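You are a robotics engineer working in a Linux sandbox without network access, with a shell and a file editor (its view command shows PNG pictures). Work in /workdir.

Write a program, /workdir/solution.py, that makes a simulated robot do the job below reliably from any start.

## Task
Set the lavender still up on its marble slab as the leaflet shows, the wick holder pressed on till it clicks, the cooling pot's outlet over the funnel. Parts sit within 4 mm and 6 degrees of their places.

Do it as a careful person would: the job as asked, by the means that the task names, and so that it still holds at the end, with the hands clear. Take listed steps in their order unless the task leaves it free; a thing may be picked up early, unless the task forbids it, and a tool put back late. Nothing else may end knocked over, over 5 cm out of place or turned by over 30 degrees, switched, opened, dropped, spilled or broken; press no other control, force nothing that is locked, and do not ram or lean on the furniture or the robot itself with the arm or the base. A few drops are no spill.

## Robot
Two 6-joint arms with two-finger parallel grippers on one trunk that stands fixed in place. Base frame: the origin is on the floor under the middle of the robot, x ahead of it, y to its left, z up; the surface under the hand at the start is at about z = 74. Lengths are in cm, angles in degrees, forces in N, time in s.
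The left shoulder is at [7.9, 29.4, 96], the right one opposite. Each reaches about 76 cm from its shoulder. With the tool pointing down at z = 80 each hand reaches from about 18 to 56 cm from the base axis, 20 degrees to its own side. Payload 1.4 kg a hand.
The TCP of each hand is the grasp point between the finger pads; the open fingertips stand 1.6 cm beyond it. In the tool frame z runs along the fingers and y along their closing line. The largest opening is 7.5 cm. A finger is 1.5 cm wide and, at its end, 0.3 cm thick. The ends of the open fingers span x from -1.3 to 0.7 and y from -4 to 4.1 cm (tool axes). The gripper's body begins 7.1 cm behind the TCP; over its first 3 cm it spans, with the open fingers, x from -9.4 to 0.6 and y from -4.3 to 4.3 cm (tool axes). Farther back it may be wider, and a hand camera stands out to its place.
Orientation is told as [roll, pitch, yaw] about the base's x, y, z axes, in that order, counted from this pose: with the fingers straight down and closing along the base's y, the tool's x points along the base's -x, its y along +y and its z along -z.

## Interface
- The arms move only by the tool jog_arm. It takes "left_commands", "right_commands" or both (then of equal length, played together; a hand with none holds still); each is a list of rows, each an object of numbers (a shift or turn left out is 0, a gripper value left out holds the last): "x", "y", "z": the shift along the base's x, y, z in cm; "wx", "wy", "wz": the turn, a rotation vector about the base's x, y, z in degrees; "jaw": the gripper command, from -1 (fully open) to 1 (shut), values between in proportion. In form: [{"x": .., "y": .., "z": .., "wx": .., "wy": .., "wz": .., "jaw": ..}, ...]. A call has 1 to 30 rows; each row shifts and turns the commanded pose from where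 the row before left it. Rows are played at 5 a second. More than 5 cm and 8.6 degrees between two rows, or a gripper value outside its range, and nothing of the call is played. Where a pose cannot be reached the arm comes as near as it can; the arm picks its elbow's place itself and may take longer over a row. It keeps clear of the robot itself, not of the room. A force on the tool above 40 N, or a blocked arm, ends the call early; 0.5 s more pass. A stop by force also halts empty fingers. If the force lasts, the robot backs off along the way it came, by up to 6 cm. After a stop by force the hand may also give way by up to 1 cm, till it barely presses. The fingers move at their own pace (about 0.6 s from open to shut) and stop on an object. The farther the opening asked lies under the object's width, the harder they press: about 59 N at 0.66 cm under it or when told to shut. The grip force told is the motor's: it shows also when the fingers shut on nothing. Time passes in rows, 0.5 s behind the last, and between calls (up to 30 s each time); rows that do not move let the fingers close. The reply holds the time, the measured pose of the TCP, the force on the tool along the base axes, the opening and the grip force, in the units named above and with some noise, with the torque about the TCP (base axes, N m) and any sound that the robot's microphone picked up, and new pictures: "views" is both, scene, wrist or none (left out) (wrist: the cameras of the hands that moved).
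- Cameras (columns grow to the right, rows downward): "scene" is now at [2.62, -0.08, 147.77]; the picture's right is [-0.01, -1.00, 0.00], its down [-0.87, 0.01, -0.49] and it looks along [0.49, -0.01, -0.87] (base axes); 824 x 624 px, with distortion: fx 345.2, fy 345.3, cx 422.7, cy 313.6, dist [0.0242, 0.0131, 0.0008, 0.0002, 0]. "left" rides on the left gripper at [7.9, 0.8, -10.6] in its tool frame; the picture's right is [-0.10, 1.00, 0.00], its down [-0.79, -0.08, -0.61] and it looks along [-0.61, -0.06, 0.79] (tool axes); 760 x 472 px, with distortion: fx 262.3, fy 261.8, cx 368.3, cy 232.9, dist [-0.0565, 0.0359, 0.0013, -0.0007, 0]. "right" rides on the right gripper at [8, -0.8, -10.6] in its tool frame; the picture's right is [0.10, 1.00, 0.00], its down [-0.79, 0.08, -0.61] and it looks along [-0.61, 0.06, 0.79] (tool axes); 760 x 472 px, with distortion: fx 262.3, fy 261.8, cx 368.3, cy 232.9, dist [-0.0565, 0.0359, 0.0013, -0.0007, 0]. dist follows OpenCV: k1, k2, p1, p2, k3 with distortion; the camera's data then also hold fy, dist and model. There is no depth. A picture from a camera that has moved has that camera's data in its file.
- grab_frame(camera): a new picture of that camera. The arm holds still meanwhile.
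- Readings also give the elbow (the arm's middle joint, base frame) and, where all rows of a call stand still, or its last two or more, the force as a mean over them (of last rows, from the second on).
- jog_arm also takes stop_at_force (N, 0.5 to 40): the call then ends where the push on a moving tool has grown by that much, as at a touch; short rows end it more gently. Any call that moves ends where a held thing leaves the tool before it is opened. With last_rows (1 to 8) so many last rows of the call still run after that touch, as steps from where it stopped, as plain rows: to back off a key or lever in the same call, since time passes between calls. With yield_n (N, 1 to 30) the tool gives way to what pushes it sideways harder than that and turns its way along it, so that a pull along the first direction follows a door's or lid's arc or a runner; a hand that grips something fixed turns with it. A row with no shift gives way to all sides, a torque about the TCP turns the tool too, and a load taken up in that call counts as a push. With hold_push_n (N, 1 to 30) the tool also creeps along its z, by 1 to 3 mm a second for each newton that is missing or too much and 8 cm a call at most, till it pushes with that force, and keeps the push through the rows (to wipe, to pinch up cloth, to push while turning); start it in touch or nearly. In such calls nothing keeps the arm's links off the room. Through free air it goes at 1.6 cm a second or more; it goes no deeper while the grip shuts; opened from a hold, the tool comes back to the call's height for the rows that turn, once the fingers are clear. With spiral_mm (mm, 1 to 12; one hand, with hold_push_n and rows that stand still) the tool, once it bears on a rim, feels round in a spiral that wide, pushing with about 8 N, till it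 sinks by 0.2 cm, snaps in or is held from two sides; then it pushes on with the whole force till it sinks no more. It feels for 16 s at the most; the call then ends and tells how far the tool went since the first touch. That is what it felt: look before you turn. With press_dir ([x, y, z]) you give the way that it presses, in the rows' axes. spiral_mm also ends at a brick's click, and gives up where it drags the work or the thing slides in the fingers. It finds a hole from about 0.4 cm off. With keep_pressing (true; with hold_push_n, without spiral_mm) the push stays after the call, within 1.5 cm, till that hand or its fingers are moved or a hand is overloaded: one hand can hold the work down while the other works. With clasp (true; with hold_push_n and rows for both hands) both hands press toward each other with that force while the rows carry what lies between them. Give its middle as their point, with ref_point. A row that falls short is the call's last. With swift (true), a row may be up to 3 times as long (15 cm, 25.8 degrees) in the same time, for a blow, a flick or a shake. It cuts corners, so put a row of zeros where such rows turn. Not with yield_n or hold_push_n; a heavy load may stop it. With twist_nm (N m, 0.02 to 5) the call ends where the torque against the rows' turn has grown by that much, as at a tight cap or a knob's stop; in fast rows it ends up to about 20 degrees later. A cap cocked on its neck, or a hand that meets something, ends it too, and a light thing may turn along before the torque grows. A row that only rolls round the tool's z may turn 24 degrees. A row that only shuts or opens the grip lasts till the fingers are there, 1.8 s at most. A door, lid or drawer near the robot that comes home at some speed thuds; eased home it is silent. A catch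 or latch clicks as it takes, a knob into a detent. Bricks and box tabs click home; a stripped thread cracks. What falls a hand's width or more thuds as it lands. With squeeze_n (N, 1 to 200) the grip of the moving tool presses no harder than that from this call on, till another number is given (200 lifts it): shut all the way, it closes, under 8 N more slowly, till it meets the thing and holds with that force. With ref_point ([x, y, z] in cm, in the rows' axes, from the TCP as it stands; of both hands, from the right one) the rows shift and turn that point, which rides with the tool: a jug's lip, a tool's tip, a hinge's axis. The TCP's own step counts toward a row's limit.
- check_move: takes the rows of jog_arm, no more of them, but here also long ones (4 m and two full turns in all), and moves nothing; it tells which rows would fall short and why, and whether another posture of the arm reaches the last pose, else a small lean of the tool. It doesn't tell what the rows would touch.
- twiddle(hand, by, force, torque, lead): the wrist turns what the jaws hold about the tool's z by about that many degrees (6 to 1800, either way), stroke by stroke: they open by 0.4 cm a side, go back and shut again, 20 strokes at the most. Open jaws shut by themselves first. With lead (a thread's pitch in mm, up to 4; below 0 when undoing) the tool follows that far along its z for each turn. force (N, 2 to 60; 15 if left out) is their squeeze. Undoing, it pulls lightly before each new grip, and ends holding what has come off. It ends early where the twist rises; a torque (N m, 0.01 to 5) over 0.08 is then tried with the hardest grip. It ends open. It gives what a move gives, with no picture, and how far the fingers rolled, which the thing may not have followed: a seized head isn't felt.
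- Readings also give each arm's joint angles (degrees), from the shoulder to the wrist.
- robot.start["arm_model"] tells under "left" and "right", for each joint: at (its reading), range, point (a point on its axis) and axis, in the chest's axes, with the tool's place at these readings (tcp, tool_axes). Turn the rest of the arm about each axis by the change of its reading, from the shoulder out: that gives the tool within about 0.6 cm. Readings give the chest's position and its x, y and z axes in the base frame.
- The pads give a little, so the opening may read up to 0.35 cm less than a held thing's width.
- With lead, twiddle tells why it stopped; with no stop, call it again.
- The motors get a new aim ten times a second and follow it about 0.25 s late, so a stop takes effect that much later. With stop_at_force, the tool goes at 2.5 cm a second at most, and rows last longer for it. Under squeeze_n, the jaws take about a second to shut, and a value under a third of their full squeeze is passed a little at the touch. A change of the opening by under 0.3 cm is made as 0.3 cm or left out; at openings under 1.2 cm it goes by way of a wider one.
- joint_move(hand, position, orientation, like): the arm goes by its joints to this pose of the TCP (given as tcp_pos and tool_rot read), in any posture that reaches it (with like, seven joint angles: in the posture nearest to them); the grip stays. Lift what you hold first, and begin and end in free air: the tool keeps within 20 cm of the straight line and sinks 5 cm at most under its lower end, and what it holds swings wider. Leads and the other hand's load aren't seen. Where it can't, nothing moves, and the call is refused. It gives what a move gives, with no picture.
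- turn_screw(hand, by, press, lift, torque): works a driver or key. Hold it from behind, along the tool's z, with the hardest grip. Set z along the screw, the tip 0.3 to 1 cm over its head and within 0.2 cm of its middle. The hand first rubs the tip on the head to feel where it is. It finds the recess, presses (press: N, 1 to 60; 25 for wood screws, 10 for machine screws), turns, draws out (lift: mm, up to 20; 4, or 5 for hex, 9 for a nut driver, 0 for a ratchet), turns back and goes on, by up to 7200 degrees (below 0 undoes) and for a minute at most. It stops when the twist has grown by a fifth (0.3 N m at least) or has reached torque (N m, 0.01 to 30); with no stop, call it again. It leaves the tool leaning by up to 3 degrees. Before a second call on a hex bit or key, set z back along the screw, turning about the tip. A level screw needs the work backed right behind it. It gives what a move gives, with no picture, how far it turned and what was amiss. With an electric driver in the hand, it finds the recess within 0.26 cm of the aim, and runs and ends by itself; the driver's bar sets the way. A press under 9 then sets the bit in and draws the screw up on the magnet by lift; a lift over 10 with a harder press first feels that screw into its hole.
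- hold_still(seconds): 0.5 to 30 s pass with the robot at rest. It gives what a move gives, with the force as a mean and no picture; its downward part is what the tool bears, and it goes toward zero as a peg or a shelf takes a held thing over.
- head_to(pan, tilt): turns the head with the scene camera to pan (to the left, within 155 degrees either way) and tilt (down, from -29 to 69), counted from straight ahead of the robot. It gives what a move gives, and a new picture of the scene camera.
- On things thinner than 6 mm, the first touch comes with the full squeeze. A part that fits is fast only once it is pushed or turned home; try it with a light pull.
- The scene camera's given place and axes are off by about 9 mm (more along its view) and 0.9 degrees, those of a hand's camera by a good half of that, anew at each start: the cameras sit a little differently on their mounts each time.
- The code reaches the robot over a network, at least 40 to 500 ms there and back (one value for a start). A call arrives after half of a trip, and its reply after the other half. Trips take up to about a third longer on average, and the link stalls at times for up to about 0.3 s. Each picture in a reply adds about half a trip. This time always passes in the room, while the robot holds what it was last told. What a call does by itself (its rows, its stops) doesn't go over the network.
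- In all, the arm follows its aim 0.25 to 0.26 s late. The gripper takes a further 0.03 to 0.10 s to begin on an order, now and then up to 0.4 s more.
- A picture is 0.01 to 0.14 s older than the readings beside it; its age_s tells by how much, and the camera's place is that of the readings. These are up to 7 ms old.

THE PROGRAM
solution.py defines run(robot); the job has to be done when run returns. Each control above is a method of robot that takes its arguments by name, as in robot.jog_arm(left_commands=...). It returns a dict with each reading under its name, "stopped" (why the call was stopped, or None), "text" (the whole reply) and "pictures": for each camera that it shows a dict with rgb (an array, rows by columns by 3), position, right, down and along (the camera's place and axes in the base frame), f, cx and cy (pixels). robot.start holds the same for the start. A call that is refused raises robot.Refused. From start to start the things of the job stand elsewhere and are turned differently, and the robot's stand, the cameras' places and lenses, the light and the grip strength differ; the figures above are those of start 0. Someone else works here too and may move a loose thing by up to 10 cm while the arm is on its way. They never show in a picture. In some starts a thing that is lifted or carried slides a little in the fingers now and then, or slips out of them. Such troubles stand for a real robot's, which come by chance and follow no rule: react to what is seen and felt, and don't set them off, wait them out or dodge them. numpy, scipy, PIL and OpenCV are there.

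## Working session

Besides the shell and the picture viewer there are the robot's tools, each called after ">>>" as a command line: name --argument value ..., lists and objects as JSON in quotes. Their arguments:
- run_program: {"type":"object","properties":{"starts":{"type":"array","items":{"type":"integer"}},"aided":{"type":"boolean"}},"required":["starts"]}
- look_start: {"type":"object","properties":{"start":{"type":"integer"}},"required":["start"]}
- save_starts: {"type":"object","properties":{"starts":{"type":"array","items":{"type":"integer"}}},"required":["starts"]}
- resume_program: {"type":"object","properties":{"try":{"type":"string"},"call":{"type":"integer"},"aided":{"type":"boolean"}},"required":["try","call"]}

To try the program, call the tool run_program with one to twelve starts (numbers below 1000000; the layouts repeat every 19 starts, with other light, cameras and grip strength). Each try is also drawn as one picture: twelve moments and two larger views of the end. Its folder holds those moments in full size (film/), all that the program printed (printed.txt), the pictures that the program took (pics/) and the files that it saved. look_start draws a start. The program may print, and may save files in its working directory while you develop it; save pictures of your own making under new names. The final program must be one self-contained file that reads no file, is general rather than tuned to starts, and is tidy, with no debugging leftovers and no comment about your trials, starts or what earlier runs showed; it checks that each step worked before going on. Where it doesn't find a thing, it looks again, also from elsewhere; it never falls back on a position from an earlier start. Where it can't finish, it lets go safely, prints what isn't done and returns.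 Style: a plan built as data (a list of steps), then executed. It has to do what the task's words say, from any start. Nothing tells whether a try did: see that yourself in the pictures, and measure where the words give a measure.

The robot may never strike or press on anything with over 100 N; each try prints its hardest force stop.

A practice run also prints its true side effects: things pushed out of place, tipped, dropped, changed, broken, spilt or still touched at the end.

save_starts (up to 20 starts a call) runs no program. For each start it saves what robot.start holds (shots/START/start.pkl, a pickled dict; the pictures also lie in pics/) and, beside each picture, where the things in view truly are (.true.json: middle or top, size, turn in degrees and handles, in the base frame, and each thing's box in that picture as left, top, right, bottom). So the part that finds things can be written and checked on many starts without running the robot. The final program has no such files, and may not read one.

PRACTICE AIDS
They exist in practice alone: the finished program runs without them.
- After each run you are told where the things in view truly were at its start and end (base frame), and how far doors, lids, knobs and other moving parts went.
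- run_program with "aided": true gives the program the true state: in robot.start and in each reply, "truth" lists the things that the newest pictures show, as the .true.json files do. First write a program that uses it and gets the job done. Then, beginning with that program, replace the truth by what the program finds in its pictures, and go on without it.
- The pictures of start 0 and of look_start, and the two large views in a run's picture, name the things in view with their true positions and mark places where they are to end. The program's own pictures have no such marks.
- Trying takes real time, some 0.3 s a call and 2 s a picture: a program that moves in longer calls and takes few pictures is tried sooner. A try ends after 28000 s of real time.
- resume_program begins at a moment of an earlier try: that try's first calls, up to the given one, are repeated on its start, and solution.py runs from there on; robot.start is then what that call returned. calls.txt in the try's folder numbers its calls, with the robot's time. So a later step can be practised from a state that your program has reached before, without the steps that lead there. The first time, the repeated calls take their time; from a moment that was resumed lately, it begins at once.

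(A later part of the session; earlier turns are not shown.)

```bash
cd /workdir/dev; cat src/80_job.py
```

```text
# ------------------------------------------------------------------------------------ the job

# Tool poses from which the left hand surveys its side of the table: x, y, z, azimuth, pitch.
VANTAGES = [(38, 26, 101, -20, 10), (49, 40, 97, 35, 30), (43, 6, 99, -55, 35), (33, 22, 95, 25, -10)]
# The spaces that the arms keep out of as long as the slab or the leaflet has not been seen.
UNSEEN = {"slab": Part("table", [Block("table", (26, -60, TABLE), (90, 60, TABLE + 13))]),
          "leaflet": Part("table", [Block("table", (60, -45, TABLE), (90, 45, TABLE + 30))])}
# How far from the middle of its seat a part is lowered, try after try.
SEEKING = 0.22 * np.array([(0, 0, 0), (0, 0, 0), (-1, 0, 0), (1, 0, 0), (0, 1, 0), (0, -1, 0)])
SHOVED = spreads((1.0, 1.0, 0), (0, 0, 3))
JOSTLED = spreads(0.2, 1)
SETTLED = spreads(0.3, (5, 5, 2))
UPSET = spreads((0.7, 0.7, 0.25), (5, 5, 0))
# How much the errors of a hand's place and turn count when it closes on a part.
GRIP_WEIGHTS = np.array([1, 1.2, 0.8, 3, 3, 3])
# The forces of one press after another, and how each swells and ebbs from row to row.
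PRESSES = (19, 25, 31, 37, 42)
SWELL = np.r_[np.linspace(0.1, 1, 10), 1, 1, np.linspace(0.8, 0, 5)]
# How often a step is tried, and how often it may meet with the same trouble.
ATTEMPTS, REPEATS = 18, 4


class Job:
    """Works through the plan with both arms, one at a time."""

    def __init__(self, robot, plan):
        self.robot, self.plan, self.scene, self.random = robot, plan, Scene(), np.random.default_rng(0)
        self.arms = {hand: Arm(robot, self.scene, hand) for hand in SIDES}
        self.done, self.doubtful, self.transfer = [], set(), None
        self.lost, self.losses, self.first_view, self.first_frames = {}, Counter(), None, {}

    # Moving about.

    def held(self, arm):
        return next((name for name in self.scene.things if self.scene.carriers[name] == arm.hand), None)

    def room(self, arm, opening):
        held = self.held(arm)
        load = apply(self.scene.frames[held], KIT[held].skin) if held else np.zeros((0, 3))
        things = self.scene.placed(held) + [(UNSEEN[name], np.eye(4)) for name in self.scene.missing if name in UNSEEN]
        return Room(self.scene, arm.hand, things, opening, load, self.arms[OTHER[arm.hand]].joints)

    def go(self, arm, posture, opening=None, look=False):
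        """Takes an arm, with what it holds, to a posture along a free route."""
        if not self.held(arm):
            arm.catch_up()
        route = self.room(arm, max(arm.opening, opening or 0)).route(arm.joints, posture, self.random)
        arm.travel(*route, opening=opening, look=look)

    def park(self, arm):
        if abs(arm.joints - PARKED[arm.hand]).max() > 4:
            self.go(arm, PARKED[arm.hand])

    # Looking.

    def is_gone(self, name, found):
        """Whether a thing that ought to be in plain view is not there."""
        return found and found.outline.share > 0.6 and found.quality < 0.15 and self.scene.presence(name, found) < 0.2

    def lose(self, name, touched=False):
        """Forgets where a part is. One that was touched, or was lost before, may have fallen."""
        scene = self.scene
        self.losses[name] += 1 + touched
        self.lost[name] = scene.frame(name)
        self.done = [step for step in self.done if step.part != name or step.clicks]
        for each in ("pipe", "pipe rest") if name in ("pipe", "pipe rest") else (name,):
            if each == name or not (scene.carriers[each] or each in self.built or is_fallen(scene.frame(each))):
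                scene.lose(each)

    @property
    def built(self):
        return {name for step in self.done for name in (step.part, step.onto)}

    def study(self, arm, name, mishap=None):
        """Learns from the picture that came with the arm's last move; returns the named part's fit."""
        camera = arm.hand + " camera"
        fits = self.scene.see(self.scene.view(camera, arm.reply["pictures"][arm.hand]), camera, name, mishap)
        for other in fits.keys() - self.built - {name, self.held(arm)}:
            if self.is_gone(other, fits[other]):
                self.lose(other)
        return fits.get(name)

    def sight(self, arm, name, mishap=None, touched=False):
        """Studies the last picture, and if need be a second one, which has to show the part unless that is hidden."""
        found = self.study(arm, name, mishap)
        if found and found.quality < 0.2:
            arm.look()
            found = self.study(arm, name, mishap)
        if found and found.quality < 0.2:
            self.lose(name, touched)
            raise Trouble(f"the {name} is not where it should be")

    def watch(self, arm, tilt=2.5):
        """Studies the last picture for how the held part lies in the fingers."""
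        name, step = self.held(arm), self.transfer.step
        if not self.grips(arm):
            raise Trouble(f"the {name} has slipped out")
        twists = bool(KIT[name].period)
        self.scene.doubt(name, self.scene.slip(name, 0.1, 0.035, 0.5, 0.3, 2 * twists))
        self.study(arm, name, self.scene.slip(name, 0.5, (0.2, 0.1, 0.2), 9, tilt, 9 * twists))
        if step.onto in self.scene.missing:
            raise Trouble(f"the {step.onto} has been moved")

    def search(self, camera, picture):
        """Looks all over a picture for the missing parts that stand on the table; returns the view."""
        scene, view = self.scene, self.scene.view(camera, picture)
        if scene.missing:
            known = {name: scene.frame(name) for name in scene.things}
            for name, frame in survey(view, scene.missing, known).items():
                scene.add(name, frame)
        scene.see(view, camera)
        return view

    def search_from_head(self):
        """Forgets the things that the head sees to be gone, and looks for all that are missing."""
        for arm in self.arms.values():
            self.park(arm)
        picture = self.robot.head_to(pan=0, tilt=57)["pictures"]["scene"]
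        if "head" not in self.scene.frames:
            self.scene.put("head", View(picture).eye, spreads((0.7, 0.7, 0.9), 0.7))
        view = self.scene.view("head", picture)
        for name in [*(step.part for step in reversed(PLAN)), "pipe rest", "slab"]:
            if name in self.scene.things and self.is_gone(name, self.scene.try_fit(view, "head", name, JOSTLED)):
                self.lose(name, touched=name in self.built)
        return self.search("head", picture)

    def peer(self, arm, tool):
        """The picture that an open hand takes at a pose; None if it has no room there."""
        self.park(self.arms[OTHER[arm.hand]])
        with suppress(Trouble):
            posture = arm.posture(tool)
            if self.room(arm, WIDEST).gaps(posture[None])[1].min() > TRAVEL_GAP:
                self.go(arm, posture, WIDEST, look=True)
                return arm.reply["pictures"][arm.hand]
        return None

    def tour(self):
        """Takes each hand to its vantages, and yields it with the pictures that it takes there."""
        for (hand, side), (x, y, z, azimuth, pitch) in product(SIDES.items(), VANTAGES):
            if picture := self.peer(self.arms[hand], pose((x, y * side, z), aim(float(azimuth * side), float(pitch)))):
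                yield hand, picture

    def close_views(self, spot, distance):
        """Yields views of a spot from the handiest places, each from a new side."""
        sights = []
        for hand, tool, sight in lookouts(self.scene, spot, distance):
            if all(sight @ other < 0.82 for other in sights) and (picture := self.peer(self.arms[hand], tool)):
                sights.append(sight)
                view = self.scene.view(hand + " camera", picture)
                self.scene.see(view, hand + " camera")
                yield view

    def leads(self, name, hunches, spots, overview):
        """Yields the places to look at for a lost part, each with how much is new there since the beginning.

        What is new, hidden from the head or near the part's last place comes first.
        """
        frames, things = {other: self.scene.frame(other) for other in self.scene.things}, self.scene.placed()
        moved = [(KIT[other], frame) for other, frame in frames.items()
                 if norm((frame - self.first_frames.get(other, 0))[:3, 3]) > 1.5]
        places = np.vstack([*(apply(hunch, KIT[name].mark) for hunch in hunches), onto_tops(spots, things)])
        new = novelty(overview, self.first_view, name, places, moved)
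        promise = new + 0.2 * hiding_places(overview, places, things) - 0.008 * norm((places - places[0])[:, :2])
        promise[:len(hunches)] += 0.25
        for _ in range(LEADS):
            best = promise.argmax()
            yield places[best], new[best]
            apart = norm(places - places[best])
            promise -= (apart < 4) + 0.3 * (apart < 7)

    def track_down(self, name, last, overview):
        """Looks closely at one place after another, till it is plain where and how a lost part rests.

        The more often it was lost, the plainer that has to be before the other places are left out.
        """
        scene, hunches, finds = self.scene, [last, self.scene.frame(name)], []
        scene.lose(name)
        spots = inner_spots(overview, scene.placed())
        for place, new in self.leads(name, hunches, spots, overview):
            views = list(islice(self.close_views(place, 5.5 + 1.2 * KIT[name].radius), 2))
            score, frame = recognise(views, name, spots[norm((spots - place)[:, :2]) < 6.5], scene.placed(), hunches)
            finds.append((score + 0.25 * new, frame, views))
            if finds[-1][0] > RECOGNISED + 0.07 * self.losses[name]:
                break
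        score, frame, views = max(finds, key=first)
        if score > RECOGNISED:
            if frame[2, 3] < TABLE + 0.4 and lean(frame) < 7:
                scene.add(name, standing((*frame[:2, 3], TABLE), heading(frame[:3, 0])))
            else:
                scene.add(name, frame, spreads((0.6, 0.6, 0.2), 3))
            for view in views:
                if name in scene.unsure:
                    scene.check_yaw(view, name)

    def find(self, needed):
        """Looks for the missing parts with the head, and then for the lost and needed ones with the hands."""
        if set(self.scene.missing) - {"leaflet"}:
            overview = self.search_from_head()
            for name, last in list(self.lost.items()):
                if name not in (*LARGE, "leaflet") and (self.losses[name] > 1 or name in self.scene.missing):
                    self.track_down(name, last, overview)
                if name in self.scene.things or name not in needed:
                    del self.lost[name]
        pictures = self.tour()
        while needed.intersection(self.scene.missing) and (seen := next(pictures, None)):
            self.search(seen[0] + " camera", seen[1])
        for name in needed.intersection(self.scene.missing):
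            self.lost.setdefault(name, standing((45, 0, TABLE)))
            raise Trouble(f"the {name} is nowhere to be seen")

    def check_tip(self, name):
        """Looks at a part from up to three sides, till it is plain which way its tip points."""
        views = islice(self.close_views(apply(self.scene.frame(name), KIT[name].mark)[0], 14), 3)
        while KIT[name].tip and name in self.scene.unsure and next(views, None):
            pass

    def get_to_know(self):
        """Finds the parts, and the errors of each arm from how the table looks to its camera."""
        for arm in self.arms.values():
            self.scene.see_fingers(arm.hand, self.robot.start["pictures"][arm.hand])
        self.first_view = self.search_from_head()
        self.scene.see_edge(self.first_view)
        for hand, picture in self.tour():
            self.scene.see_fingers(hand, picture)
            self.search(hand + " camera", picture)
        self.first_frames = {name: self.scene.frame(name) for name in self.scene.things}

    # Taking and giving.

    def grips(self, arm):
        return arm.opening > self.transfer.grip.width / 2.5

    def line_up(self, arm, tool):
        """Trims the open hand about the part.

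        A stretched arm moves coarsely, so it is trimmed only till a picture shows that the tips will catch the part.
        """
        name, leeway = self.transfer.step.part, 0.4 - 0.11 * self.transfer.grip.meagre
        if not arm.stretched:
            return arm.trim(tool(0), PAD, GRIP_WEIGHTS, 0.17, tries=3)
        for _ in range(7):
            arm.look()
            self.study(arm, name)
            off = (apply(arm.tool, PAD) - apply(tool(0), PAD))[0]
            _, aside, along = off @ arm.tool[:3, :3]
            if max(abs(aside) - 0.08, -along, off[2] - 0.12, norm(off) - 0.5) < leeway:
                return
            arm.trim(tool(0), PAD, GRIP_WEIGHTS, 0, tries=1)
        raise Trouble(f"the hand does not line up with the {name}")

    def take_hold(self, arm):
        """Lines the open hand up with the part by sight and grips it."""
        transfer, scene = self.transfer, self.scene
        name, grip = transfer.step.part, transfer.grip
        part, planned = KIT[name], scene.frame(name)

        def tool(lift):
            return drawn_back(scene.frame(name) @ transfer.tool, lift, transfer.axial)

        scene.tried.append((arm.hand, tool(0)))
        self.park(self.arms[OTHER[arm.hand]])
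        self.go(arm, arm.posture(tool(transfer.rise)), grip.opening, look=True)
        scene.doubt(name, SHOVED)
        self.sight(arm, name)
        cost = self.room(arm, grip.opening).awkwardness(tool(0)[None], (0, 1.5, transfer.rise), 0.1, transfer.axial)
        if np.isinf(cost).any() or norm(apply(scene.frame(name), part.skin) - apply(planned, part.skin)).max() > 1.2:
            raise Trouble(f"the {name} stands elsewhere than it seemed")
        arm.glide(tool(transfer.rise - 1), tool(0.7), look=True)
        self.sight(arm, name, SHOVED)
        arm.glide(tool(0), stride=0.5)
        self.line_up(arm, tool)
        arm.set_opening(0, squeeze_n=grip.squeeze)
        if not (self.grips(arm) and -0.5 < arm.opening - grip.width < 0.35):
            self.lose(name, touched=True)
            raise Trouble(f"the fingers did not close on the {name} as they should")
        scene.gripped(name, arm.hand, grip)
        self.doubtful.discard(name)

    def pick(self, arm):
        """Grips the part and lifts it."""
        self.take_hold(arm)
        name = self.held(arm)
        arm.bear(KIT[name].weight, apply(self.scene.frames[name], KIT[name].middle)[0], doubt=0.25)
        arm.glide(raised(arm.tool, 1.2), raised(arm.tool, self.transfer.rise), look=True)
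        self.watch(arm, tilt=6)

    def slide(self, arm):
        """Grips the empty pipe rest by its post and slides it over the table; its way back is added to the plan."""
        self.take_hold(arm)
        if self.plan[-1].part != "pipe rest":
            self.plan = self.plan + [rest_moved(self.scene, np.zeros(3))]
        arm.glide(seat(self.scene, self.transfer.step) @ np.linalg.inv(self.scene.frames["pipe rest"]), stride=0.5)
        self.release(arm)
        self.sight(arm, "pipe rest", SHOVED)

    def carry(self, arm):
        """Takes the held part to above its seat; if it has shifted in the fingers on the way, plans anew."""
        step = self.transfer.step
        for _ in range(3):
            landing = Landing(arm, self.transfer)
            if np.isinf(landing.cost):
                raise Trouble(f"the {step.part} hangs so that it can't be put in its place")
            planned = landing.tool(0)
            self.go(arm, arm.posture(landing.tool(step.approach)), look=True)
            self.watch(arm)
            if norm(motion_between(planned, landing.tool(0)) * (1, 1, 1, 15, 15, 15)) < 1.3:
                break
        return landing

    def lower(self, arm, landing, aside):
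        """Lines the held part up just above its seat and lowers it; tells whether it went in."""
        step = landing.step
        arm.glide(landing.tool(step.approach - 0.7), landing.tool(step.depth + 0.6), look=True)
        arm.bear(arm.load, arm.load_point)
        self.watch(arm)
        landing.poise(aside)
        landing.sink()
        arm.look()
        self.watch(arm)
        return self.press(arm, landing) if step.clicks else landing.height < step.entered

    def press(self, arm, landing):
        """Presses the held part down and eases off again, harder each time, till it clicks."""
        resting, home, load = arm.joints, raised(arm.tool, -landing.height), arm.load
        for force in PRESSES:
            with suppress(Trouble):
                if not arm.clicked:
                    arm.push(resting, 3 + (force - 3) * SWELL, landing.foot)
        arm.bear(load)
        arm.follow(np.array([arm.posture(home) if arm.clicked else resting] * 2))
        return arm.clicked

    def place(self, arm):
        """Puts the held part into its seat, lets it go and looks at it.

        Where it doesn't go in, what it is to stand on may sit askew; then that step is done over.
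        """
        landing = self.carry(arm)
        onto = landing.step.onto
        below = next((step for step in self.done if step.part == onto), None)
        for aside in SEEKING:
            if self.lower(arm, landing, aside):
                self.release(arm)
                return self.sight(arm, landing.name, SETTLED, touched=True)
            arm.glide(raised(arm.tool, landing.step.approach - 0.7 - landing.height), look=True)
            found = self.study(arm, onto, UPSET) if below else None
            if found and self.is_gone(onto, found):
                self.lose(onto, touched=True)
            if below and not self.is_done(below):
                break
        if below:
            self.done.remove(below)
            self.doubtful.add(onto)
        raise Trouble(f"the {landing.name} does not go into its seat")

    def release(self, arm):
        """Lets the held part rest in its seat, opens and draws the hand up."""
        step = self.transfer.step
        self.scene.seated(step, seat(self.scene, step))
        if arm.load > 0.5:
            arm.push(arm.joints, np.linspace(-arm.load, 0, 4)[1:], arm.load_point)
        arm.bear(0)
        arm.set_opening(self.transfer.grip.opening)
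        arm.glide(drawn_back(arm.tool, self.transfer.rise, self.transfer.axial), look=True)

    # Mishaps.

    def lift(self, arm, height):
        """Lifts a hand by a height, or as far as it easily goes."""
        lifts = [raised(arm.tool, share * height) for share in (1, 0.7, 0.45, 0.25, 0.12)]
        for tool in islice((tool for tool in lifts if joint_room(self.scene.posture(arm.hand, tool)) > 2), 1):
            arm.glide(tool)

    def withdraw(self, arm):
        """Opens a hand and lifts it; what it held has to be looked for."""
        if self.held(arm):
            self.lose(self.held(arm), touched=True)
        arm.bear(0)
        arm.set_opening(max(arm.opening, self.transfer.grip.opening))
        self.lift(arm, 11)

    def set_down(self, arm):
        """Puts the held part on a free place, from where it can be gripped anew."""
        name = self.held(arm)
        stops = chain(*(islice(stopovers(self.scene, name, self.random, lying), 30) for lying in (False, True)))
        landings = [Landing(arm, replace(self.transfer, step=stop)) for stop in stops]
        best = min(landings, key=lambda landing: landing.cost + 5 * bool(landing.step.lie), default=None)
        if not best or np.isinf(best.cost):
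            return self.shed(arm)
        self.transfer = best.transfer
        self.place(arm)

    def shed(self, arm):
        """Lets the held part go just above a free place on the table, as upright as the arm can hold it there."""
        name, room = self.held(arm), self.room(arm, WIDEST)
        axes = aim(*np.meshgrid(np.arange(0, 360, 45.0), np.arange(-15, 55, 15.0))).reshape(-1, 3, 3)
        lowest = (np.vstack([room.load, FINGERTIP]) @ axes[:, 2].T).min(0)
        spots = self.random.uniform(*np.c_[MIDDLE, [TABLE + 0.6] * 2], (60, 1, 3))
        tools = pose(spots - np.outer(lowest, UP), axes).reshape(-1, 4, 4)
        held = tools @ self.scene.frames[name]
        gaps = self.scene.clearance(apply(held, KIT[name].middle)[:, 0], name) - KIT[name].radius
        costs = room.awkwardness(tools, (0, 6)) + 0.1 * lean(held) + 2 * np.maximum(4 - gaps, 0)
        if np.isinf(costs.min()):
            raise Trouble(f"there is no room for the {name}")
        tool = tools[costs.argmin()]
        self.go(arm, arm.posture(raised(tool, 6)))
        arm.glide(raised(tool, -0.3), stride=0.8)
        self.withdraw(arm)

    def recover(self):
        """Leaves the working hand empty and in free air."""
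        arm = self.arms[self.transfer.hand]
        if self.held(arm) in (None, "pipe rest") or not self.grips(arm):
            self.withdraw(arm)
        elif self.transfer.step.clicks and arm.clicked:
            self.release(arm)
        else:
            self.lift(arm, 1.5)
            put_away = self.set_down if self.transfer.step in self.plan else self.shed
            put_away(arm)
        self.transfer = None

    def leave(self):
        """Puts down what is still held, slides the pipe rest back if it was moved, and takes the hands away."""
        ways_back = [step for step in self.to_do if step.part == "pipe rest"]
        for _ in range(4):
            with suppress(Trouble, ValueError, self.robot.Refused):
                if self.transfer:
                    self.recover()
                if ways_back:
                    self.advance(ways_back.pop())
                for arm in self.arms.values():
                    self.park(arm)

    # The plan.

    def is_done(self, step):
        """Whether a part has clicked home or, for the others, sits upright in the middle of its seat."""
        if step.clicks:
            return any(arm.clicked for arm in self.arms.values())
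        known = {step.part, step.onto} <= {"", *self.scene.things}
        if not known or self.scene.carriers[step.part] or step.part in self.doubtful:
            return False
        frame, goal, part = self.scene.frame(step.part), seat(self.scene, step), KIT[step.part]
        turn = wrapped(heading(frame[:3, 0]) - heading(goal[:3, 0]), part.period or 1)
        off = apply(frame, part.feet) - apply(goal, part.feet)
        if not step.onto:
            return norm(off).max() < 2 and abs(turn) < 12
        return norm(off[:, :2]).max() < 0.38 and abs(off[:, 2]).max() < 0.35 and max(lean(frame), abs(turn)) < 4.5

    @property
    def to_do(self):
        return [step for step in self.plan if step not in self.done]

    @property
    def movable(self):
        """The parts that still wait on the table, and the pipe rest when it is empty."""
        names = [step.part for step in self.to_do[1:] if step.part not in self.built]
        names += ["pipe rest"] * ("pipe" in self.built and self.to_do[0].part != "pipe rest")
        frames = {name: self.scene.frame(name) for name in names if name in self.scene.things}
        return [name for name, frame in frames.items() if frame[2, 3] < TABLE + 0.3 and not is_fallen(frame)]

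    def choose(self, step):
        """The next transfer for a step: of its part or, where that is hemmed in, of a neighbour."""
        transfer = next_transfer(self.scene, step, self.random)
        if not transfer or transfer.cost > BEARABLE:
            transfer = clearing(self.scene, step.part, self.movable, self.random) or transfer
        if not transfer:
            self.lose(step.part)
            raise Trouble(f"no arm can take the {step.part} to its place")
        return transfer

    def advance(self, step):
        """Takes the part of a step to its seat or a stopover, or makes room for that; notes when the step is done."""
        if not self.is_done(step):
            self.transfer = self.choose(step)
            arm = self.arms[self.transfer.hand]
            if self.transfer.step.part == "pipe rest":
                self.slide(arm)
            else:
                self.pick(arm)
                self.place(arm)
            self.transfer = None
        if self.is_done(step):
            self.done.append(step)
            for arm in self.arms.values():
                arm.clicked = False

    def attempt(self, step):
        """Frees the hands, finds what a step needs and, unless an earlier step has come undone, works on it."""
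        if self.transfer:
            self.recover()
        if not self.is_done(step):
            self.find({step.part, step.onto})
            self.check_tip(step.part)
        if step == self.to_do[0]:
            self.advance(step)

    def carry_out(self):
        """Does the steps in their order, and goes on to the next only when one is seen to be done."""
        attempts, troubles = Counter(), defaultdict(Counter)
        while self.to_do:
            step = self.to_do[0]
            attempts[step] += 1
            if attempts[step] > ATTEMPTS or max(troubles[step].values(), default=0) > REPEATS:
                raise Trouble(f"the {step.part} does not get to its place")
            try:
                self.attempt(step)
                if not self.to_do:
                    self.search_from_head()
            except (Trouble, ValueError) as trouble:
                print(f"Trouble with the {step.part}: {trouble}.")
                troubles[step][str(trouble)] += 1


def run(robot):
    job = Job(robot, PLAN)
    try:
        job.get_to_know()
        job.carry_out()
    except (Trouble, ValueError, robot.Refused) as trouble:
        print(f"Stopped: {trouble}.")
        job.leave()
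    undone = [f"{step.part} onto {step.onto or 'its place'}" for step in job.to_do]
    print("Not done: " + ", ".join(undone) + "." if undone else "The still is set up.")
```

```bash
cd /workdir/dev; grep -n -i -B1 -A10 "thermometer" src/30_kit.py | sed -n 1,80p; cat t54.py; cat exp11.py
```

```text
127-        period=360, feet=[(0, 0, 4.7), (13.52, 0, 0)], tip=(14.2, 0, 3), lies=(98,), spin=86, mark=(6.75, 0, 7.2)),
128:    "thermometer": Part("white", [
129-        Lathe("steel", [(0, 0), (0.16, 0), (0.27, 0.2), (0.27, 1.2, 0), (1.49, 1.2), (1.48, 2.3), (0, 2.3)]),
130-        ring("white", 0, 1.4, 2.29, 2.31, clarity=0),
131-    ], [Grip(3.05, tips, squeeze=22, meagre=meagre) for meagre, tips in enumerate((0.7, 1.4, 1.4))],
132-        weight=0.25, lies=(42, 90)),
133-    "pipe rest": Part("wood", [
134-        Block("wood", (-2.25, -7.02, 0), (15.78, 2.0, 1.76), crease=0.5),
135-        Lathe("wood", [(0, 1.76), (1.27, 1.76, 0), (1.27, 6.48), (0, 6.48)]),
136-    ], [Grip(2.54, 3.8)], period=360, mark=(6.75, -2.5, 1.76)),
137-    "leaflet": Part("white", [
138-        Block("white", (-21, 0, 0.1), (21, 0.3, 30.6), pose(axes=about((1, 0, 0), -29.0))),
--
193-    Step("pipe", "dome", (0, 0, 0.7), 1.2, also="coil"),
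194:    Step("thermometer", "pipe", (0, 0, 8.33), 1.15),
195-]
196-PIPE_AT_REST = Step("pipe", "pipe rest", (0, 0, 0.6), 1.2)
197-PIPE_TURNS = (0, 20, -40, 40, -60, 60, -90, 90, 120, -120)
from lg import *
import still as S,os
np.set_printoptions(precision=2,suppress=True,linewidth=220,sign=' ')
L=S.LINKAGES['right']; P=S.PITCHES[S.PITCHES==S.PITCHES.clip(-30,75)]
for s in sys.argv[2:]:
    E=load(f'{sys.argv[1]}_start{s}'); print('==',s); prev=None
    on=False
    for i,e in enumerate(E):
        if e[0]=='plan' and e[2]=='thermometer': on=True; print('  PLAN',f'{e[3].cost:.1f} m{e[3].grip.meagre} p{180-lean(e[3].tool):.1f}')
        if e[0]=='print' and on: print('  ',e[3])
        if e[0]=='see' and on and 'slide' not in e[10] or e[0]=='see' and on and 'take_hold' not in e[10]:
            sc=pickle.loads(e[5]); 
            if 'thermometer' not in sc.things: continue
            v=sc.view(e[3],pic(e)); d0=norm(sc.frame('thermometer')[:2,3]-(6,-30))
            if 'slide' not in e[10] and i and E[i-1][0]!='see': pass
            fits=sc.see(v,e[3],'thermometer'); sc.tried=[]
            o=''
            for others in ([],sc.placed('thermometer')):
                c=S.Choice(sc,'thermometer',others); g=KIT['thermometer'].grips[-1]; k=c.costs(None,'right',g,True); j=np.unravel_index(k.argmin(),k.shape)
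                T=sc.frame('thermometer')@g.tools[j]
                o+=f" | {k.min():.1f} p{P[j[0]]} el{sc.posture('right',T)[2]:.0f}" if np.isfinite(k.min()) else ' | inf'
            eye=sc.frame(e[3]); F=sc.frame('thermometer'); sl=sc.against('thermometer','right')[1]
            print('   see',e[1],f"d {d0:.2f}->{norm(F[:2,3]-(6,-30)):.2f} z {F[2,3]:.2f} q {fits['thermometer'].quality:.2f} eye z {eye[2,3]-74:.1f} sd",np.sqrt(np.diag(sl@sc.covariance@sl.T))[:3],'base',sc.errors['right'][S.BASE],'cam',sc.frames['right camera'][:3,3]-S.MOUNTS['right'][:3,3],'bias',sc.bias('right',sc.postures['right'][0])[1:4],o)
"""practice: clear the way to the far thermometer, then grip it several times"""
import os,re,logger,numpy as np, still as S
from still import *
def rest(robot,st,put):
    S.VARIANT=(int(re.search(r'start(\d+)',os.getcwd()+' start0')[1])//19)%2; S.print('variant',S.VARIANT,os.getcwd())
    job=Job(robot,PLAN); job.get_to_know(); sc=job.scene
    c=Choice(sc,'funnel',sc.placed('funnel')); stops=[s for s in islice(stopovers(sc,'funnel',job.random),80) if s.seat[1]>-8 or s.seat[0]<39]
    job.transfer=min((c.easiest(None,s) for s in stops[:12]),key=lambda w:w.cost); st['step']='funnel'; arm=job.arms[job.transfer.hand]
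    try: job.pick(arm); job.place(arm); job.transfer=None
    except Trouble as t: S.print('trouble',t); job.recover()
    c=Choice(sc,'pipe',sc.placed('pipe')); job.transfer=c.easiest(None,PIPE_AT_REST); st['step']='pipe'
    arm=job.arms[job.transfer.hand]; job.pick(arm)
    room=job.room(arm,3.6); p=sc.frame('slab')[:2,3]
    axes=aim(*np.meshgrid(np.arange(0,360,30.),np.arange(-15,55,15.))).reshape(-1,3,3)
    lowest=(np.vstack([room.load,FINGERTIP])@axes[:,2].T).min(0)
    spots=np.random.default_rng(0).uniform((*(p-(3,8)),TABLE+3.2),(*(p+(3,8)),TABLE+3.2),(40,1,3))
    tools=pose(spots-np.outer(lowest,UP),axes).reshape(-1,4,4)
    tool=tools[(room.awkwardness(tools,(0,6))+0.3*norm(apply(tools@sc.frames['pipe'],KIT['pipe'].middle)[:,0,:2]-p)).argmin()]
    try: job.go(arm,arm.posture(raised(tool,6))); arm.glide(raised(tool,-1.2))
    except Trouble as t: S.print('trouble',t)
    job.withdraw(arm); job.transfer=None; job.lost.clear(); sc.add('pipe',standing((40,0,TABLE-60)))
    if 'pipe rest' not in sc.things: sc.things.append('pipe rest')
    job.done=[PLAN[-2]]; goal=Step('thermometer','',(47.,-10.,100.4),1.15); job.plan=[PLAN[-2],goal]
    so=S.Arm.set_opening
    def so2(a,opening,**k):
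        if opening==0 and job.transfer.step.part=='thermometer':
            so(a,opening,views='wrist',**k); put('shot',st['n'],'after',a.reply['pictures'][a.hand],a.tool,sc.frame('thermometer'),job.transfer,a.joints)
        else: so(a,opening,**k)
    S.Arm.set_opening=so2
    n=0
    while n<3 and st['n']<100:
        try:
            job.transfer=job.choose(goal); arm=job.arms[job.transfer.hand]
            if job.transfer.step.part=='pipe rest': job.slide(arm); job.transfer=None; continue
            job.take_hold(arm); n+=1; S.print('gripped',arm.opening); sc.hand_over('thermometer',None)
            arm.set_opening(job.transfer.grip.opening); job.lift(arm,5); sc.tried.clear(); sc.doubt('thermometer',SHOVED); job.transfer=None; job.go(arm,arm.posture(pose((60,-36,92),aim(-7.,40.))))
        except Trouble as t:
            S.print('trouble',t); n+=3*('did not close' in str(t))+0.3
            if not job.transfer: break
            job.recover(); job.losses.clear()
            if 'thermometer' not in sc.things: sc.things.append('thermometer'); sc.doubt('thermometer',SHOVED); job.lost.clear()
            if 'thermometer' not in sc.things: break
def run(robot):
    logger.CAP=125; logger.run(robot,main=rest)
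```

```bash
cd /workdir/dev; cat src/60_control.py; cat src/72_grips.py
```

```text
# -------------------------------------------------------------------------------- arm control

# Degrees by which each joint trails its command, and how that grows with the N m that it bears.
FRICTION_LAG = np.array([0.365, 0.4, 0.6, 1.05, 1.01, 0.79])
LAG_PER_MOMENT = np.array([0, 0.135, 0.079, 0.13, 0, 0])
SAG_PER_MOMENT = np.array([0, -0.029, -0.04, -0.025, 0, 0])
STICTION = np.array([0.12, 0.06, 0.18, 0.1, 0.09, 0.06])
# The share of its last shortfall by which a joint falls short again when it goes on the same way.
PERSISTENCE = np.array([0.3, 0.55, 0.2, 0, 0, 0.2])
STIFFNESS = np.radians([80, 80, 80, 10, 10, 10])
JITTER = np.array([0.125, 0.096, 0.165, 0.112, 0.177, 0.104])
COMMAND_NOISE = spreads(0.07, 0.13)
STRETCHED = 38.0
VARIANT = 1
ROW_KEYS = ("x", "y", "z", "wx", "wy", "wz")


class Arm:
    """Drives one arm to joint readings, leading each joint by the lag of its friction and its load."""

    def __init__(self, robot, scene, hand):
        self.robot, self.scene, self.hand, self.linkage = robot, scene, hand, LINKAGES[hand]
        self.sense, self.short, self.lag, self.clicked = np.zeros(6), np.zeros(6), FRICTION_LAG, False
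        self.read(robot.start)
        self.command = self.joints
        self.bear(0)

    @property
    def tool(self):
        return self.scene.frame(self.hand)

    @property
    def stretched(self):
        return self.command[2] < STRETCHED

    def bear(self, load, point=PAD, doubt=0.0):
        """Sets the weight in N that hangs on a point of the tool; below 0, the tool presses down.

        While there is doubt about it, it is learned from how far the moves fall short.
        """
        self.load, self.load_point, self.load_variance = load, point, doubt ** 2

    def give(self, joints):
        """The degrees by which each joint has to be led for each newton of load."""
        point = apply(self.linkage.tool(joints), self.load_point)[0]
        return np.degrees(self.linkage.jacobian(joints, point)[2]) / 100 / STIFFNESS

    def read(self, reply):
        axes = Rotation.from_euler("xyz", reply[self.hand + "_tool_rot"], degrees=True).as_matrix()
        self.joints = self.linkage.solve(pose(reply[self.hand + "_tcp_pos"], axes @ POINTING_DOWN))
        self.reply, self.opening = reply, reply[self.hand + "_gripper_width"]
        self.clicked |= any(sound in str(reply.get("heard")) for sound in ("snap", "click"))
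        self.scene.moved(self.hand, self.joints, self.sense)
        self.scene.openings[self.hand] = self.opening

    def jog(self, rows, **options):
        self.read(self.robot.jog_arm(**{self.hand + "_commands": rows}, **options))
        if self.reply["stopped"]:
            self.command = self.joints
            raise Trouble(self.reply["stopped"])
        if "out of reach" in self.reply["text"]:
            reply = self.reply
            self.catch_up()
            self.reply = reply

    def catch_up(self):
        """Gives the last command anew: a row that falls short changes it, and so does a stop of either arm."""
        tool = self.linkage.tool(self.command)
        turn = Rotation.from_matrix(tool[:3, :3] @ POINTING_DOWN).as_euler("xyz", degrees=True)
        with suppress(self.robot.Refused):
            self.read(self.robot.joint_move(hand=self.hand, position=tool[:3, 3].tolist(), orientation=turn.tolist(),
                                            like=np.insert(self.command, 2, 0).tolist()))

    def look(self):
        self.jog([{"z": 0.0}], views="wrist")

    def set_opening(self, opening, **options):
        self.jog([{"jaw": jaw_for(opening)}], **options)

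    def lead(self, posture, moving=True):
        """The command that brings the joints to a posture."""
        moments, bent = self.linkage.weight_moments(posture), self.load * self.give(posture)
        lag = self.lag + LAG_PER_MOMENT * abs(moments - bent * STIFFNESS)
        lead = SAG_PER_MOMENT * moments + bent + self.sense * lag * np.where(moving, 1, 0.25)
        return np.clip(posture + lead, JOINT_LOW, JOINT_HIGH)

    def play(self, commands, opening=None, look=False):
        """Plays one row for each command, comes to rest (a stretched arm takes longer) and may take a picture."""
        tools, rows = self.linkage.tool(np.array([self.command, *commands])), []
        for start, end in zip(tools, tools[1:]):
            motion = motion_between(start, end) * np.repeat([1, np.degrees(1)], 3)
            count = int(max(norm(motion[:3]) / 4.9, norm(motion[3:]) / 8.4)) + 1
            rows += [dict(zip(ROW_KEYS, map(float, motion / count))) for _ in range(count)]
        self.command = commands[-1]
        rows += [{"z": 0.0}] * (1 + look + 5 * int(self.stretched))
        if opening is not None:
            rows[0]["jaw"] = jaw_for(opening)
        for begin in range(0, len(rows), 30):
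            self.jog(rows[begin:begin + 30], **({"views": "wrist"} if look and begin + 30 >= len(rows) else {}))

    def push(self, posture, forces, point):
        """Presses straight down with a point of the tool, one force a row, on what it rests on in that posture."""
        commands = []
        for force in forces:
            self.bear(-force, point)
            commands.append(self.lead(posture))
        self.play(commands)

    def follow(self, postures, **options):
        """Goes through postures, one a row, and learns the load from how far the joints fall short."""
        moving = abs(postures - self.joints).max(0) > 0.04
        commands, last = [], self.joints
        for posture in postures:
            self.sense = np.clip(self.sense + (posture - last) / 0.05, -1, 1)
            commands.append(self.lead(posture, moving))
            last = posture
        self.play(commands, **options)
        self.short, give = np.clip((last - self.joints) * self.sense * moving, -0.25, 0.6), self.give(last)
        gain = self.load_variance * give * moving * (abs(self.sense) == 1) / (2 * JITTER) ** 2
        self.load += gain @ (last - self.joints) / (1 + gain @ give)
        self.load_variance /= 1 + gain @ give

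    def travel(self, waypoints, speed, **options):
        """Goes through postures in free air, easing into and out of each, and learns the joints' lag.

        It goes more slowly toward a stretched posture, in which the arm would swing on for long.
        """
        postures, speed = [], speed * np.interp(waypoints[-1][2], (30, 55), (0.55, 1))
        for start, end in zip(waypoints, waypoints[1:]):
            tools = self.linkage.tool(np.linspace(start, end, 9))
            turn = Rotation.from_matrix(tools[1:, :3, :3] @ tools[:-1, :3, :3].swapaxes(1, 2)).magnitude()
            steps = np.maximum(norm(np.diff(tools[:, :3, 3], axis=0)) / 4.4, np.degrees(turn) / 7.6)
            along = np.r_[0, np.cumsum(np.maximum(steps, abs(end - start).max() / 80) + 1e-9)] / speed
            strides = np.r_[0.5, np.ones(max(int(np.ceil(along[-1] - 1.4)), 0)), 0.65, 0.25]
            shares = np.interp(np.cumsum(strides) / strides.sum() * along[-1], along, np.linspace(0, 1, 9))
            postures += list(start + shares[:, None] * (end - start))
        self.follow(np.array(postures), **options)
        self.lag = self.lag + 0.12 * (abs(end - start) > 2) * np.clip((end - self.joints) * self.sense, -0.5, 0.5)

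    def posture(self, tool):
        joints = self.scene.posture(self.hand, tool)
        if joint_room(joints) < 0:
            raise Trouble(f"out of the {self.hand} arm's reach")
        return joints

    def glide(self, *tools, stride=1.3, **options):
        """Moves the tool along straight lines through poses, `stride` cm a row at most."""
        postures, start = [], self.linkage.tool(self.joints)
        for tool in tools:
            motion = motion_between(start, self.linkage.tool(self.posture(tool)))
            count = int(max(norm(motion[:3]) / stride, np.degrees(norm(motion[3:])) / 5)) + 1
            postures += [self.linkage.solve(nudged(start, motion * (k + 1) / count)) for k in range(count)]
            start = nudged(start, motion)
        postures.insert(-1, 0.7 * postures[-1] + 0.3 * ([self.joints] + postures)[-2])
        self.follow(np.array(postures), **options)

    def trim(self, tool, point, weights, tolerance, tries=4):
        """Brings a point that rides with the tool to its goal, moving as few joints as will do.

        Each joint that moves adds its own jitter. Returns the weighted error that is left.
        """
        for attempt in range(tries + 1):
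            now = self.tool @ pose(point)
            error = motion_between(now, tool @ pose(point)) * weights
            if norm(error) < tolerance or attempt == tries:
                break
            used = np.array(list(product((0, 1), repeat=6)))
            slopes = self.linkage.jacobian(self.joints, now[:3, 3]) * weights[:, None] * used[:, None]
            steps = np.linalg.pinv(slopes) @ error * used
            inverse = np.linalg.inv(self.linkage.jacobian(self.joints, self.tool[:3, 3]))
            noise = np.diag(JITTER ** 2) + inverse @ COMMAND_NOISE @ inverse.T
            risk = norm(error - np.einsum("nab,nb->na", slopes, steps)) ** 2 + (0.012 * norm(steps) ** 2) ** 2
            risk += np.einsum("nab,bc,nac->n", slopes, noise, slopes)
            if self.stretched and VARIANT:
                risk = norm(error - np.einsum("nab,nb->na", slopes, steps)) ** 2 + (0.012 * norm(steps) ** 2) ** 2
                risk += np.einsum("nab,bc,nac->n", slopes, np.diag(JITTER ** 2), slopes) + 9 * used[:, 2]
            if risk.argmin() == 0:
                break
            step = steps[risk.argmin()]
            step -= self.scene.errors[self.hand][BACKLASH] * (np.sign(step) - self.sense) * (step != 0)
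            step += np.sign(step) * (STICTION + PERSISTENCE * self.short * (step * self.sense > 0))
            self.follow(self.joints + np.array([[0.6], [1]]) * step)
        return norm(error)


def jaw_for(opening):
    return float(np.clip(1 - 2 * opening / WIDEST, -1, 1))


# ---------------------------------------------------------------------------- grips and seats

# Costs of a transfer, and the saving for which a neighbour is moved first.
EASY, BEARABLE, WORTH_CLEARING = 3.2, 8.0, 2.5
# The corners of the middle of the table, where parts may be put down.
MIDDLE = np.array([(33, -35), (58, 35)])
# How far the empty pipe rest is slid when it is in the way.
SLIDE = 9.0


@dataclass
class Transfer:
    """One way to take a part to a seat: the hand, its grip, and the tool's pose in the part's frame."""
    cost: float
    step: Step
    hand: str = ""
    grip: Grip = None
    tool: np.ndarray = None

    @property
    def axial(self):
        """Whether the hand comes and goes along its fingers, as for a fallen part, rather than straight down and up."""
        return self.grip not in KIT[self.step.part].grips

    @property
    def rise(self):
        """How far the hand draws back from the part to be clear of it."""
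        part = KIT[self.step.part]
        return max(min(part.radius + 1, 7) if self.axial else part.height - self.grip.tips + 2.2, 4.5)

    @property
    def lifts(self):
        """The heights above the seat at which the arm has to have room."""
        return 0, 1.5, max(self.step.approach, self.rise)


def seat(scene, step):
    """The pose that a part has when it sits in its seat."""
    if not step.onto:
        return standing(step.seat, step.turn) @ KIT[step.part].resting(*step.lie)
    at = apply(scene.frame(step.onto), np.array(step.seat))[0]
    if step.also:
        span = (apply(scene.frame(step.also), KIT[step.also].height * UP)[0] - at) * LEVEL
        return standing(at + (span - unit(span) * KIT[step.part].feet[1, 0]) / 2, heading(span))
    base = scene.frame("pipe rest" if step.onto == "pipe rest" else "slab")
    return standing(at, heading(base[:3, 0]) + step.turn)


@cache
def strangeness(part, hand, grip):
    """A cost for each tool pose of a grip: if it is meagre, and if its camera would miss the part's tip."""
    cost = np.full(grip.tools.shape[:2], 2.0 * grip.meagre)
    for index in np.ndindex(cost.shape) if part.tip else ():
        eye, tip = grip.tools[index] @ MOUNTS[hand], np.array([part.tip], float)
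        right, down, along = local(eye, tip)[0]
        in_view = abs(right) < 1.2 * along and -0.78 * along < down < 0.33 * along
        cost[index] += 1.5 * (not in_view or part.shapes[0].hides(tip, eye[:3, 3])[0])
    return cost


def rest_moved(scene, way):
    """The step that slides the pipe rest along a way from where it is."""
    frame = scene.frame("pipe rest")
    x, y, _ = apply(frame, KIT["pipe rest"].mark)[0] + way
    return Step("pipe rest", "", (x, y, TABLE), 0.3, turn=heading(frame[:3, 0]))


def slides(scene):
    """Places to which the empty pipe rest can be slid without meeting anything or nearing an edge of the table."""
    skin = apply(scene.frame("pipe rest"), KIT["pipe rest"].skin)
    bounds = np.vstack([skin[:, :2], MIDDLE])
    for way in about(UP, np.arange(0, 360, 30.0)) @ (SLIDE, 0, 0):
        swept = np.vstack([skin + share * way for share in (0.25, 0.5, 0.75, 1)])
        gap = scene.clearance(swept, "pipe rest").min()
        if gap > 1.5 and abs(swept[:, :2] - swept[:, :2].clip(bounds.min(0), bounds.max(0))).max() < 0.5:
            yield rest_moved(scene, way)


def stopovers(scene, name, random, lying=False):
    """Places where a part can be put down, upright or on its side."""
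    if name == "pipe rest":
        stops = []
    elif name == "pipe" and not lying:
        stops = [replace(PIPE_AT_REST, turn=turn) for turn in PIPE_TURNS if "pipe rest" in scene.things]
    else:
        stops = [Step(name, "", (*random.uniform(*MIDDLE), TABLE), 0.3, turn=turn, lie=lie)
                 for turn in random.uniform(0, 360, 200) for lie in (KIT[name].lying if lying else [()])]
    for stop in stops:
        if scene.clearance(apply(seat(scene, stop), KIT[name].skin), name, stop.onto).min() > 2.5:
            yield stop


class Choice:
    """Weighs the ways to move one part among other things. A place is a step; None is where the part is now."""

    def __init__(self, scene, name, others):
        self.scene, self.name, self.part, self.others = scene, name, KIT[name], others
        self.costs = cache(self.costs)

    def pose_at(self, place):
        return seat(self.scene, place) if place else self.scene.frame(self.name)

    def holds(self, place):
        return product(SIDES, self.part.fallen_grips if is_fallen(self.pose_at(place)) else self.part.grips)

    def costs(self, place, hand, grip, taking):
        """How awkward each tool pose of a grip is for taking the part from a place, or for putting it there.

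        A part that has to be pressed home is best held from above.
        """
        way, frame = Transfer(np.inf, place or Step(self.name, "", (), 0), hand, grip), self.pose_at(place)
        room, tools = Room(self.scene, hand, self.others + [(self.part, frame)], grip.opening), frame @ grip.tools
        if taking:
            return room.awkwardness(tools, (0, 1.5, way.rise), 0.3, way.axial) + strangeness(self.part, hand, grip)
        cost = room.awkwardness(tools, way.lifts, axial=way.axial) + place.clicks * 6 * ramp(180 - lean(tools), 36, 56)
        turns = range(0, len(AZIMUTHS), max(self.part.period // 5, 1))
        return np.min([np.roll(cost, turn, axis=1) for turn in turns], axis=0)

    @property
    def effort(self):
        """How awkward it is at best to take the part."""
        return min(self.costs(None, hand, grip, True).min() for hand, grip in self.holds(None))

    def easiest(self, start, goal):
        ways = []
        for hand, grip in self.holds(start):
            cost = self.costs(start, hand, grip, True)
            if np.isfinite(cost).any():
                cost = cost + self.costs(goal, hand, grip, False)
            ways.append(Transfer(cost.min(), goal, hand, grip, grip.tools.reshape(-1, 4, 4)[cost.argmin()]))
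        return min(ways, key=lambda way: way.cost)


def next_transfer(scene, step, random):
    """The least awkward way to a part's seat where that is easy, else to the best stopover, else None.

    A fallen part that can't well be stood up is first laid down in a handier way.
    """
    choice = Choice(scene, step.part, scene.placed(step.part))
    best = choice.easiest(None, step)
    lowest, upright = best.cost, list(islice(stopovers(scene, step.part, random), 10))
    lying = islice(stopovers(scene, step.part, random, lying=True), 40 * is_fallen(scene.frame(step.part)))
    for stop in chain(upright, lying):
        if lowest < (BEARABLE if stop.lie else EASY):
            break
        leg, toll = choice.easiest(None, stop), 2.0 if stop.lie else 0.7
        if leg.cost + toll < lowest:
            onward = min(choice.easiest(stop, goal).cost for goal in [step] + upright * bool(stop.lie))
            if max(leg.cost, onward) + toll < lowest:
                best, lowest = leg, max(leg.cost, onward) + toll
    return best if np.isfinite(lowest) else None


def clearing(scene, name, movable, random):
    """The transfer of one of the movable things that makes a part much easier to take, else None."""
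    spot = apply(scene.frame(name), KIT[name].middle)
    near = sorted(movable, key=lambda other: KIT[other].distance(local(scene.frame(other), spot))[0])[:3]

    def effort(*gone, moved=()):
        others = scene.placed(name, *gone) + [(KIT[stop.part], seat(scene, stop)) for stop in moved]
        return Choice(scene, name, others).effort

    enough = effort() - WORTH_CLEARING
    if effort(*near) < enough:
        for other in [other for other in near if effort(other) < enough] or near:
            choice = Choice(scene, other, scene.placed(other))
            stops = slides(scene) if other == "pipe rest" else stopovers(scene, other, random)
            ways = [choice.easiest(None, stop) for stop in islice(stops, 12)]
            ways = [(effort(*near, moved=[way.step]), way) for way in ways if way.cost < BEARABLE]
            if ways := [(left + way.cost / 3, way) for left, way in ways if left < enough]:
                return min(ways, key=first)[1]
    return None


def lookouts(scene, spot, distance):
    """Hands and tool poses from which to look at a spot, the handiest first, with the ways to their cameras."""
    axes = aim(*np.meshgrid(np.arange(0, 360, 30.0), (0.0, 20.0, 40.0))).reshape(-1, 3, 3)
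    ways, things = [], scene.placed()
    for hand, (farther, toll) in product(SIDES, ((0, 0), (6, 2), (14, 4))):
        tools = pose(spot - (distance + farther) * axes[..., 2], axes)
        for cost, tool in zip(Room(scene, hand, things, WIDEST).awkwardness(tools, (0,)), tools):
            eye = (tool @ MOUNTS[hand])[:3, 3]
            if np.isfinite(cost):
                hidden = any(part.hides(local(frame, spot[None]), local(frame, eye))[0] for part, frame in things)
                ways.append((cost + toll + 8 * hidden, hand, tool, unit(eye - spot)))
    return [way[1:] for way in sorted(ways, key=first)]


class Landing:
    """The way of a held part down into a seat, at the yaw that suits the arm best as the part now hangs."""

    def __init__(self, arm, transfer):
        self.arm, self.scene, self.transfer, self.step = arm, arm.scene, transfer, transfer.step
        self.name, self.part = self.step.part, KIT[self.step.part]
        turns = standing((0, 0, 0), np.arange(0, 360.0, self.part.period or 5))
        tools = seat(self.scene, self.step) @ turns @ np.linalg.inv(self.scene.frames[self.name])
        room = Room(self.scene, arm.hand, self.scene.placed(self.name), transfer.grip.opening)
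        costs = room.awkwardness(tools, transfer.lifts, 0.3, transfer.axial)
        self.cost, self.turn = costs.min(), turns[costs.argmin()]
        self.aside = self.short = np.zeros(3)

    @property
    def goal(self):
        goal = seat(self.scene, self.step) @ self.turn
        if self.step.plumb:
            off = (apply(self.scene.frame("slab"), np.array(self.step.plumb))[0] - goal[:3, 3]) * LEVEL
            goal = pose(unit(off) * min(norm(off), 0.1)) @ goal
        return pose(self.aside - self.short) @ goal

    @property
    def height(self):
        """How far the part's highest foot is above its seat."""
        return (apply(self.scene.frame(self.name), self.part.feet) - apply(self.goal, self.part.feet))[:, 2].max()

    @property
    def foot(self):
        """The middle of the part's feet in the tool frame."""
        return apply(self.scene.frames[self.name], self.part.feet).mean(0)

    def tool(self, lift):
        return raised(self.goal, lift) @ np.linalg.inv(self.scene.frames[self.name])

    def trim(self, tool, upright, tolerance, tries):
        levers = np.array([3, 3, 3 if self.part.period else 0.5]) + np.ptp(self.part.feet[:, 0]) / 3
        self.arm.trim(tool, self.foot, np.r_[1, 1, upright, levers], tolerance, tries)

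    def poise(self, aside):
        """Holds the part just over the rim, so that the shoulder alone, the steadiest joint, takes it in.

        Till it is in, it aims a little short, because the soft wrist lets a part that meets something slide outward.
        """
        arm = self.arm
        slopes = arm.linkage.jacobian(arm.joints, apply(arm.tool, self.foot)[0])[:3]
        yielding = slopes @ (slopes[2] / STIFFNESS)
        self.aside, self.short = aside, 0.06 * unit(yielding) * LEVEL
        entering = arm.posture(self.tool(self.step.depth - 0.2))
        entering[1] += 0.5 / slopes[2, 1]
        self.trim(self.scene.tool(arm.hand, entering), 0.45, 0.11, 4)

    def sink(self):
        """Lowers the part, past the rim in short steps that can't force it, till it is home or stuck."""
        stuck = 0
        for _ in range(12):
            height = self.height
            if height < 0.2 or stuck == 2 or (stuck and self.step.snug and height < self.step.entered):
                break
            if height < max(self.step.depth - 0.55, 0.62):
                self.short = np.zeros(3)
                self.arm.glide(self.tool(max(height - 2.2, 0)), stride=0.5)
            else:
                self.trim(self.tool(height - 0.5 - 0.2 * stuck * (not self.step.snug)), 1, 0, 1)
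            stuck = stuck + 1 if self.height > height - (0.25 if self.step.snug else 0.12) else 0
```

```bash
cd /workdir/dev; export OMP_NUM_THREADS=1 OPENBLAS_NUM_THREADS=1; cat sv.py; time python t54.py 051 105 200 2>&1 | cut -c1-260
```

```text
from lg import *
def draw(e,names=None,crop=None,k=1.0):
    p=pic(e); v=View(p); F=e[8]; v.eye=F[e[3]]; im=(255*(p['rgb']/255)**.75).astype('uint8'); im=cv2.resize(im,None,fx=k,fy=k,interpolation=cv2.INTER_CUBIC)
    if e[3]!='head': h=e[3].split()[0]; v.mask_fingers(F[h],pickle.loads(e[5]).openings[h])
    for n in F:
        if n in KIT and (names is None or n in names):
            o=Outline(v,KIT[n],F[n],[(KIT[m],F[m]) for m in F if m in KIT and m!=n])
            if len(o.rows):
                for q in o.drawn(F[n])[0]: cv2.circle(im,tuple(int(x) for x in ((q+.5)*k-.5)*16),12,(0,255,0),-1,cv2.LINE_AA,4)
    if crop: im=im[int(crop[1]*k):int(crop[3]*k),int(crop[0]*k):int(crop[2]*k)]
    im=np.ascontiguousarray(im[::-1,::-1] if e[3]!='head' else im); cv2.putText(im,f'{e[1]} {e[2]}',(5,18),0,.55,(255,255,0),1); return im
if __name__=='__main__':
    ims=[]; C={}
    for a in sys.argv[1:]:
        run,ns=a.split(':'); E=load(run)
        for n in ns.split(','):
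            for e in E:
                if e[0]=='see' and e[1]==int(n.rstrip('wn')): ims.append(cv2.resize(draw(e,() if 'n' in n else None),(560,420),interpolation=cv2.INTER_AREA) if 'w' in n or e[3]=='head' else draw(e,() if 'n' in n else None,crop=(168,40,568,340),k=1.4))
    save('../pics/a.png',ims,3 if len(ims)>4 else 2)
== 105
  PLAN 12.9 m1 p58.0
   see 57 d 72.09->72.64 z 74.01 q 0.43 eye z 6.9 sd [ 0.29  0.05  0.1 ] base [-0.25 -0.19  0.13] cam [ 0.1  -0.58 -0.04] bias [-0.18  0.23 -2.03]  | 15.7 p58.7 el27 | 15.7 p58.7 el27
   trouble the thermometer stands elsewhere than it seemed
  PLAN 18.6 m2 p58.7
   see 60 d 72.64->73.13 z 74.01 q 0.48 eye z 6.6 sd [ 0.26  0.05  0.08] base [-0.25 -0.19  0.13] cam [ 0.1  -0.58 -0.04] bias [-0.22  0.21 -2.  ]  | inf | inf
   trouble the thermometer stands elsewhere than it seemed
   trouble no arm can take the thermometer to its place
== 200
  PLAN 12.8 m1 p58.0
   see 57 d 72.30->72.77 z 74.00 q 0.39 eye z 7.4 sd [ 0.28  0.05  0.12] base [-0.02 -0.36  0.2 ] cam [-0.31  0.21  0.69] bias [-0.23  0.67 -2.59]  | 15.2 p58.7 el29 | 15.2 p58.7 el29
   trouble the thermometer stands elsewhere than it seemed
  PLAN 18.1 m2 p58.7
   see 60 d 72.77->73.71 z 74.00 q 0.47 eye z 5.7 sd [ 0.28  0.06  0.08] base [-0.03 -0.36  0.2 ] cam [-0.31  0.21  0.69] bias [-0.28  0.62 -2.55]  | inf | inf
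   trouble the thermometer stands elsewhere than it seemed
   trouble no arm can take the thermometer to its place
real	0m3.281s
user	0m2.880s
sys	0m0.377s
```

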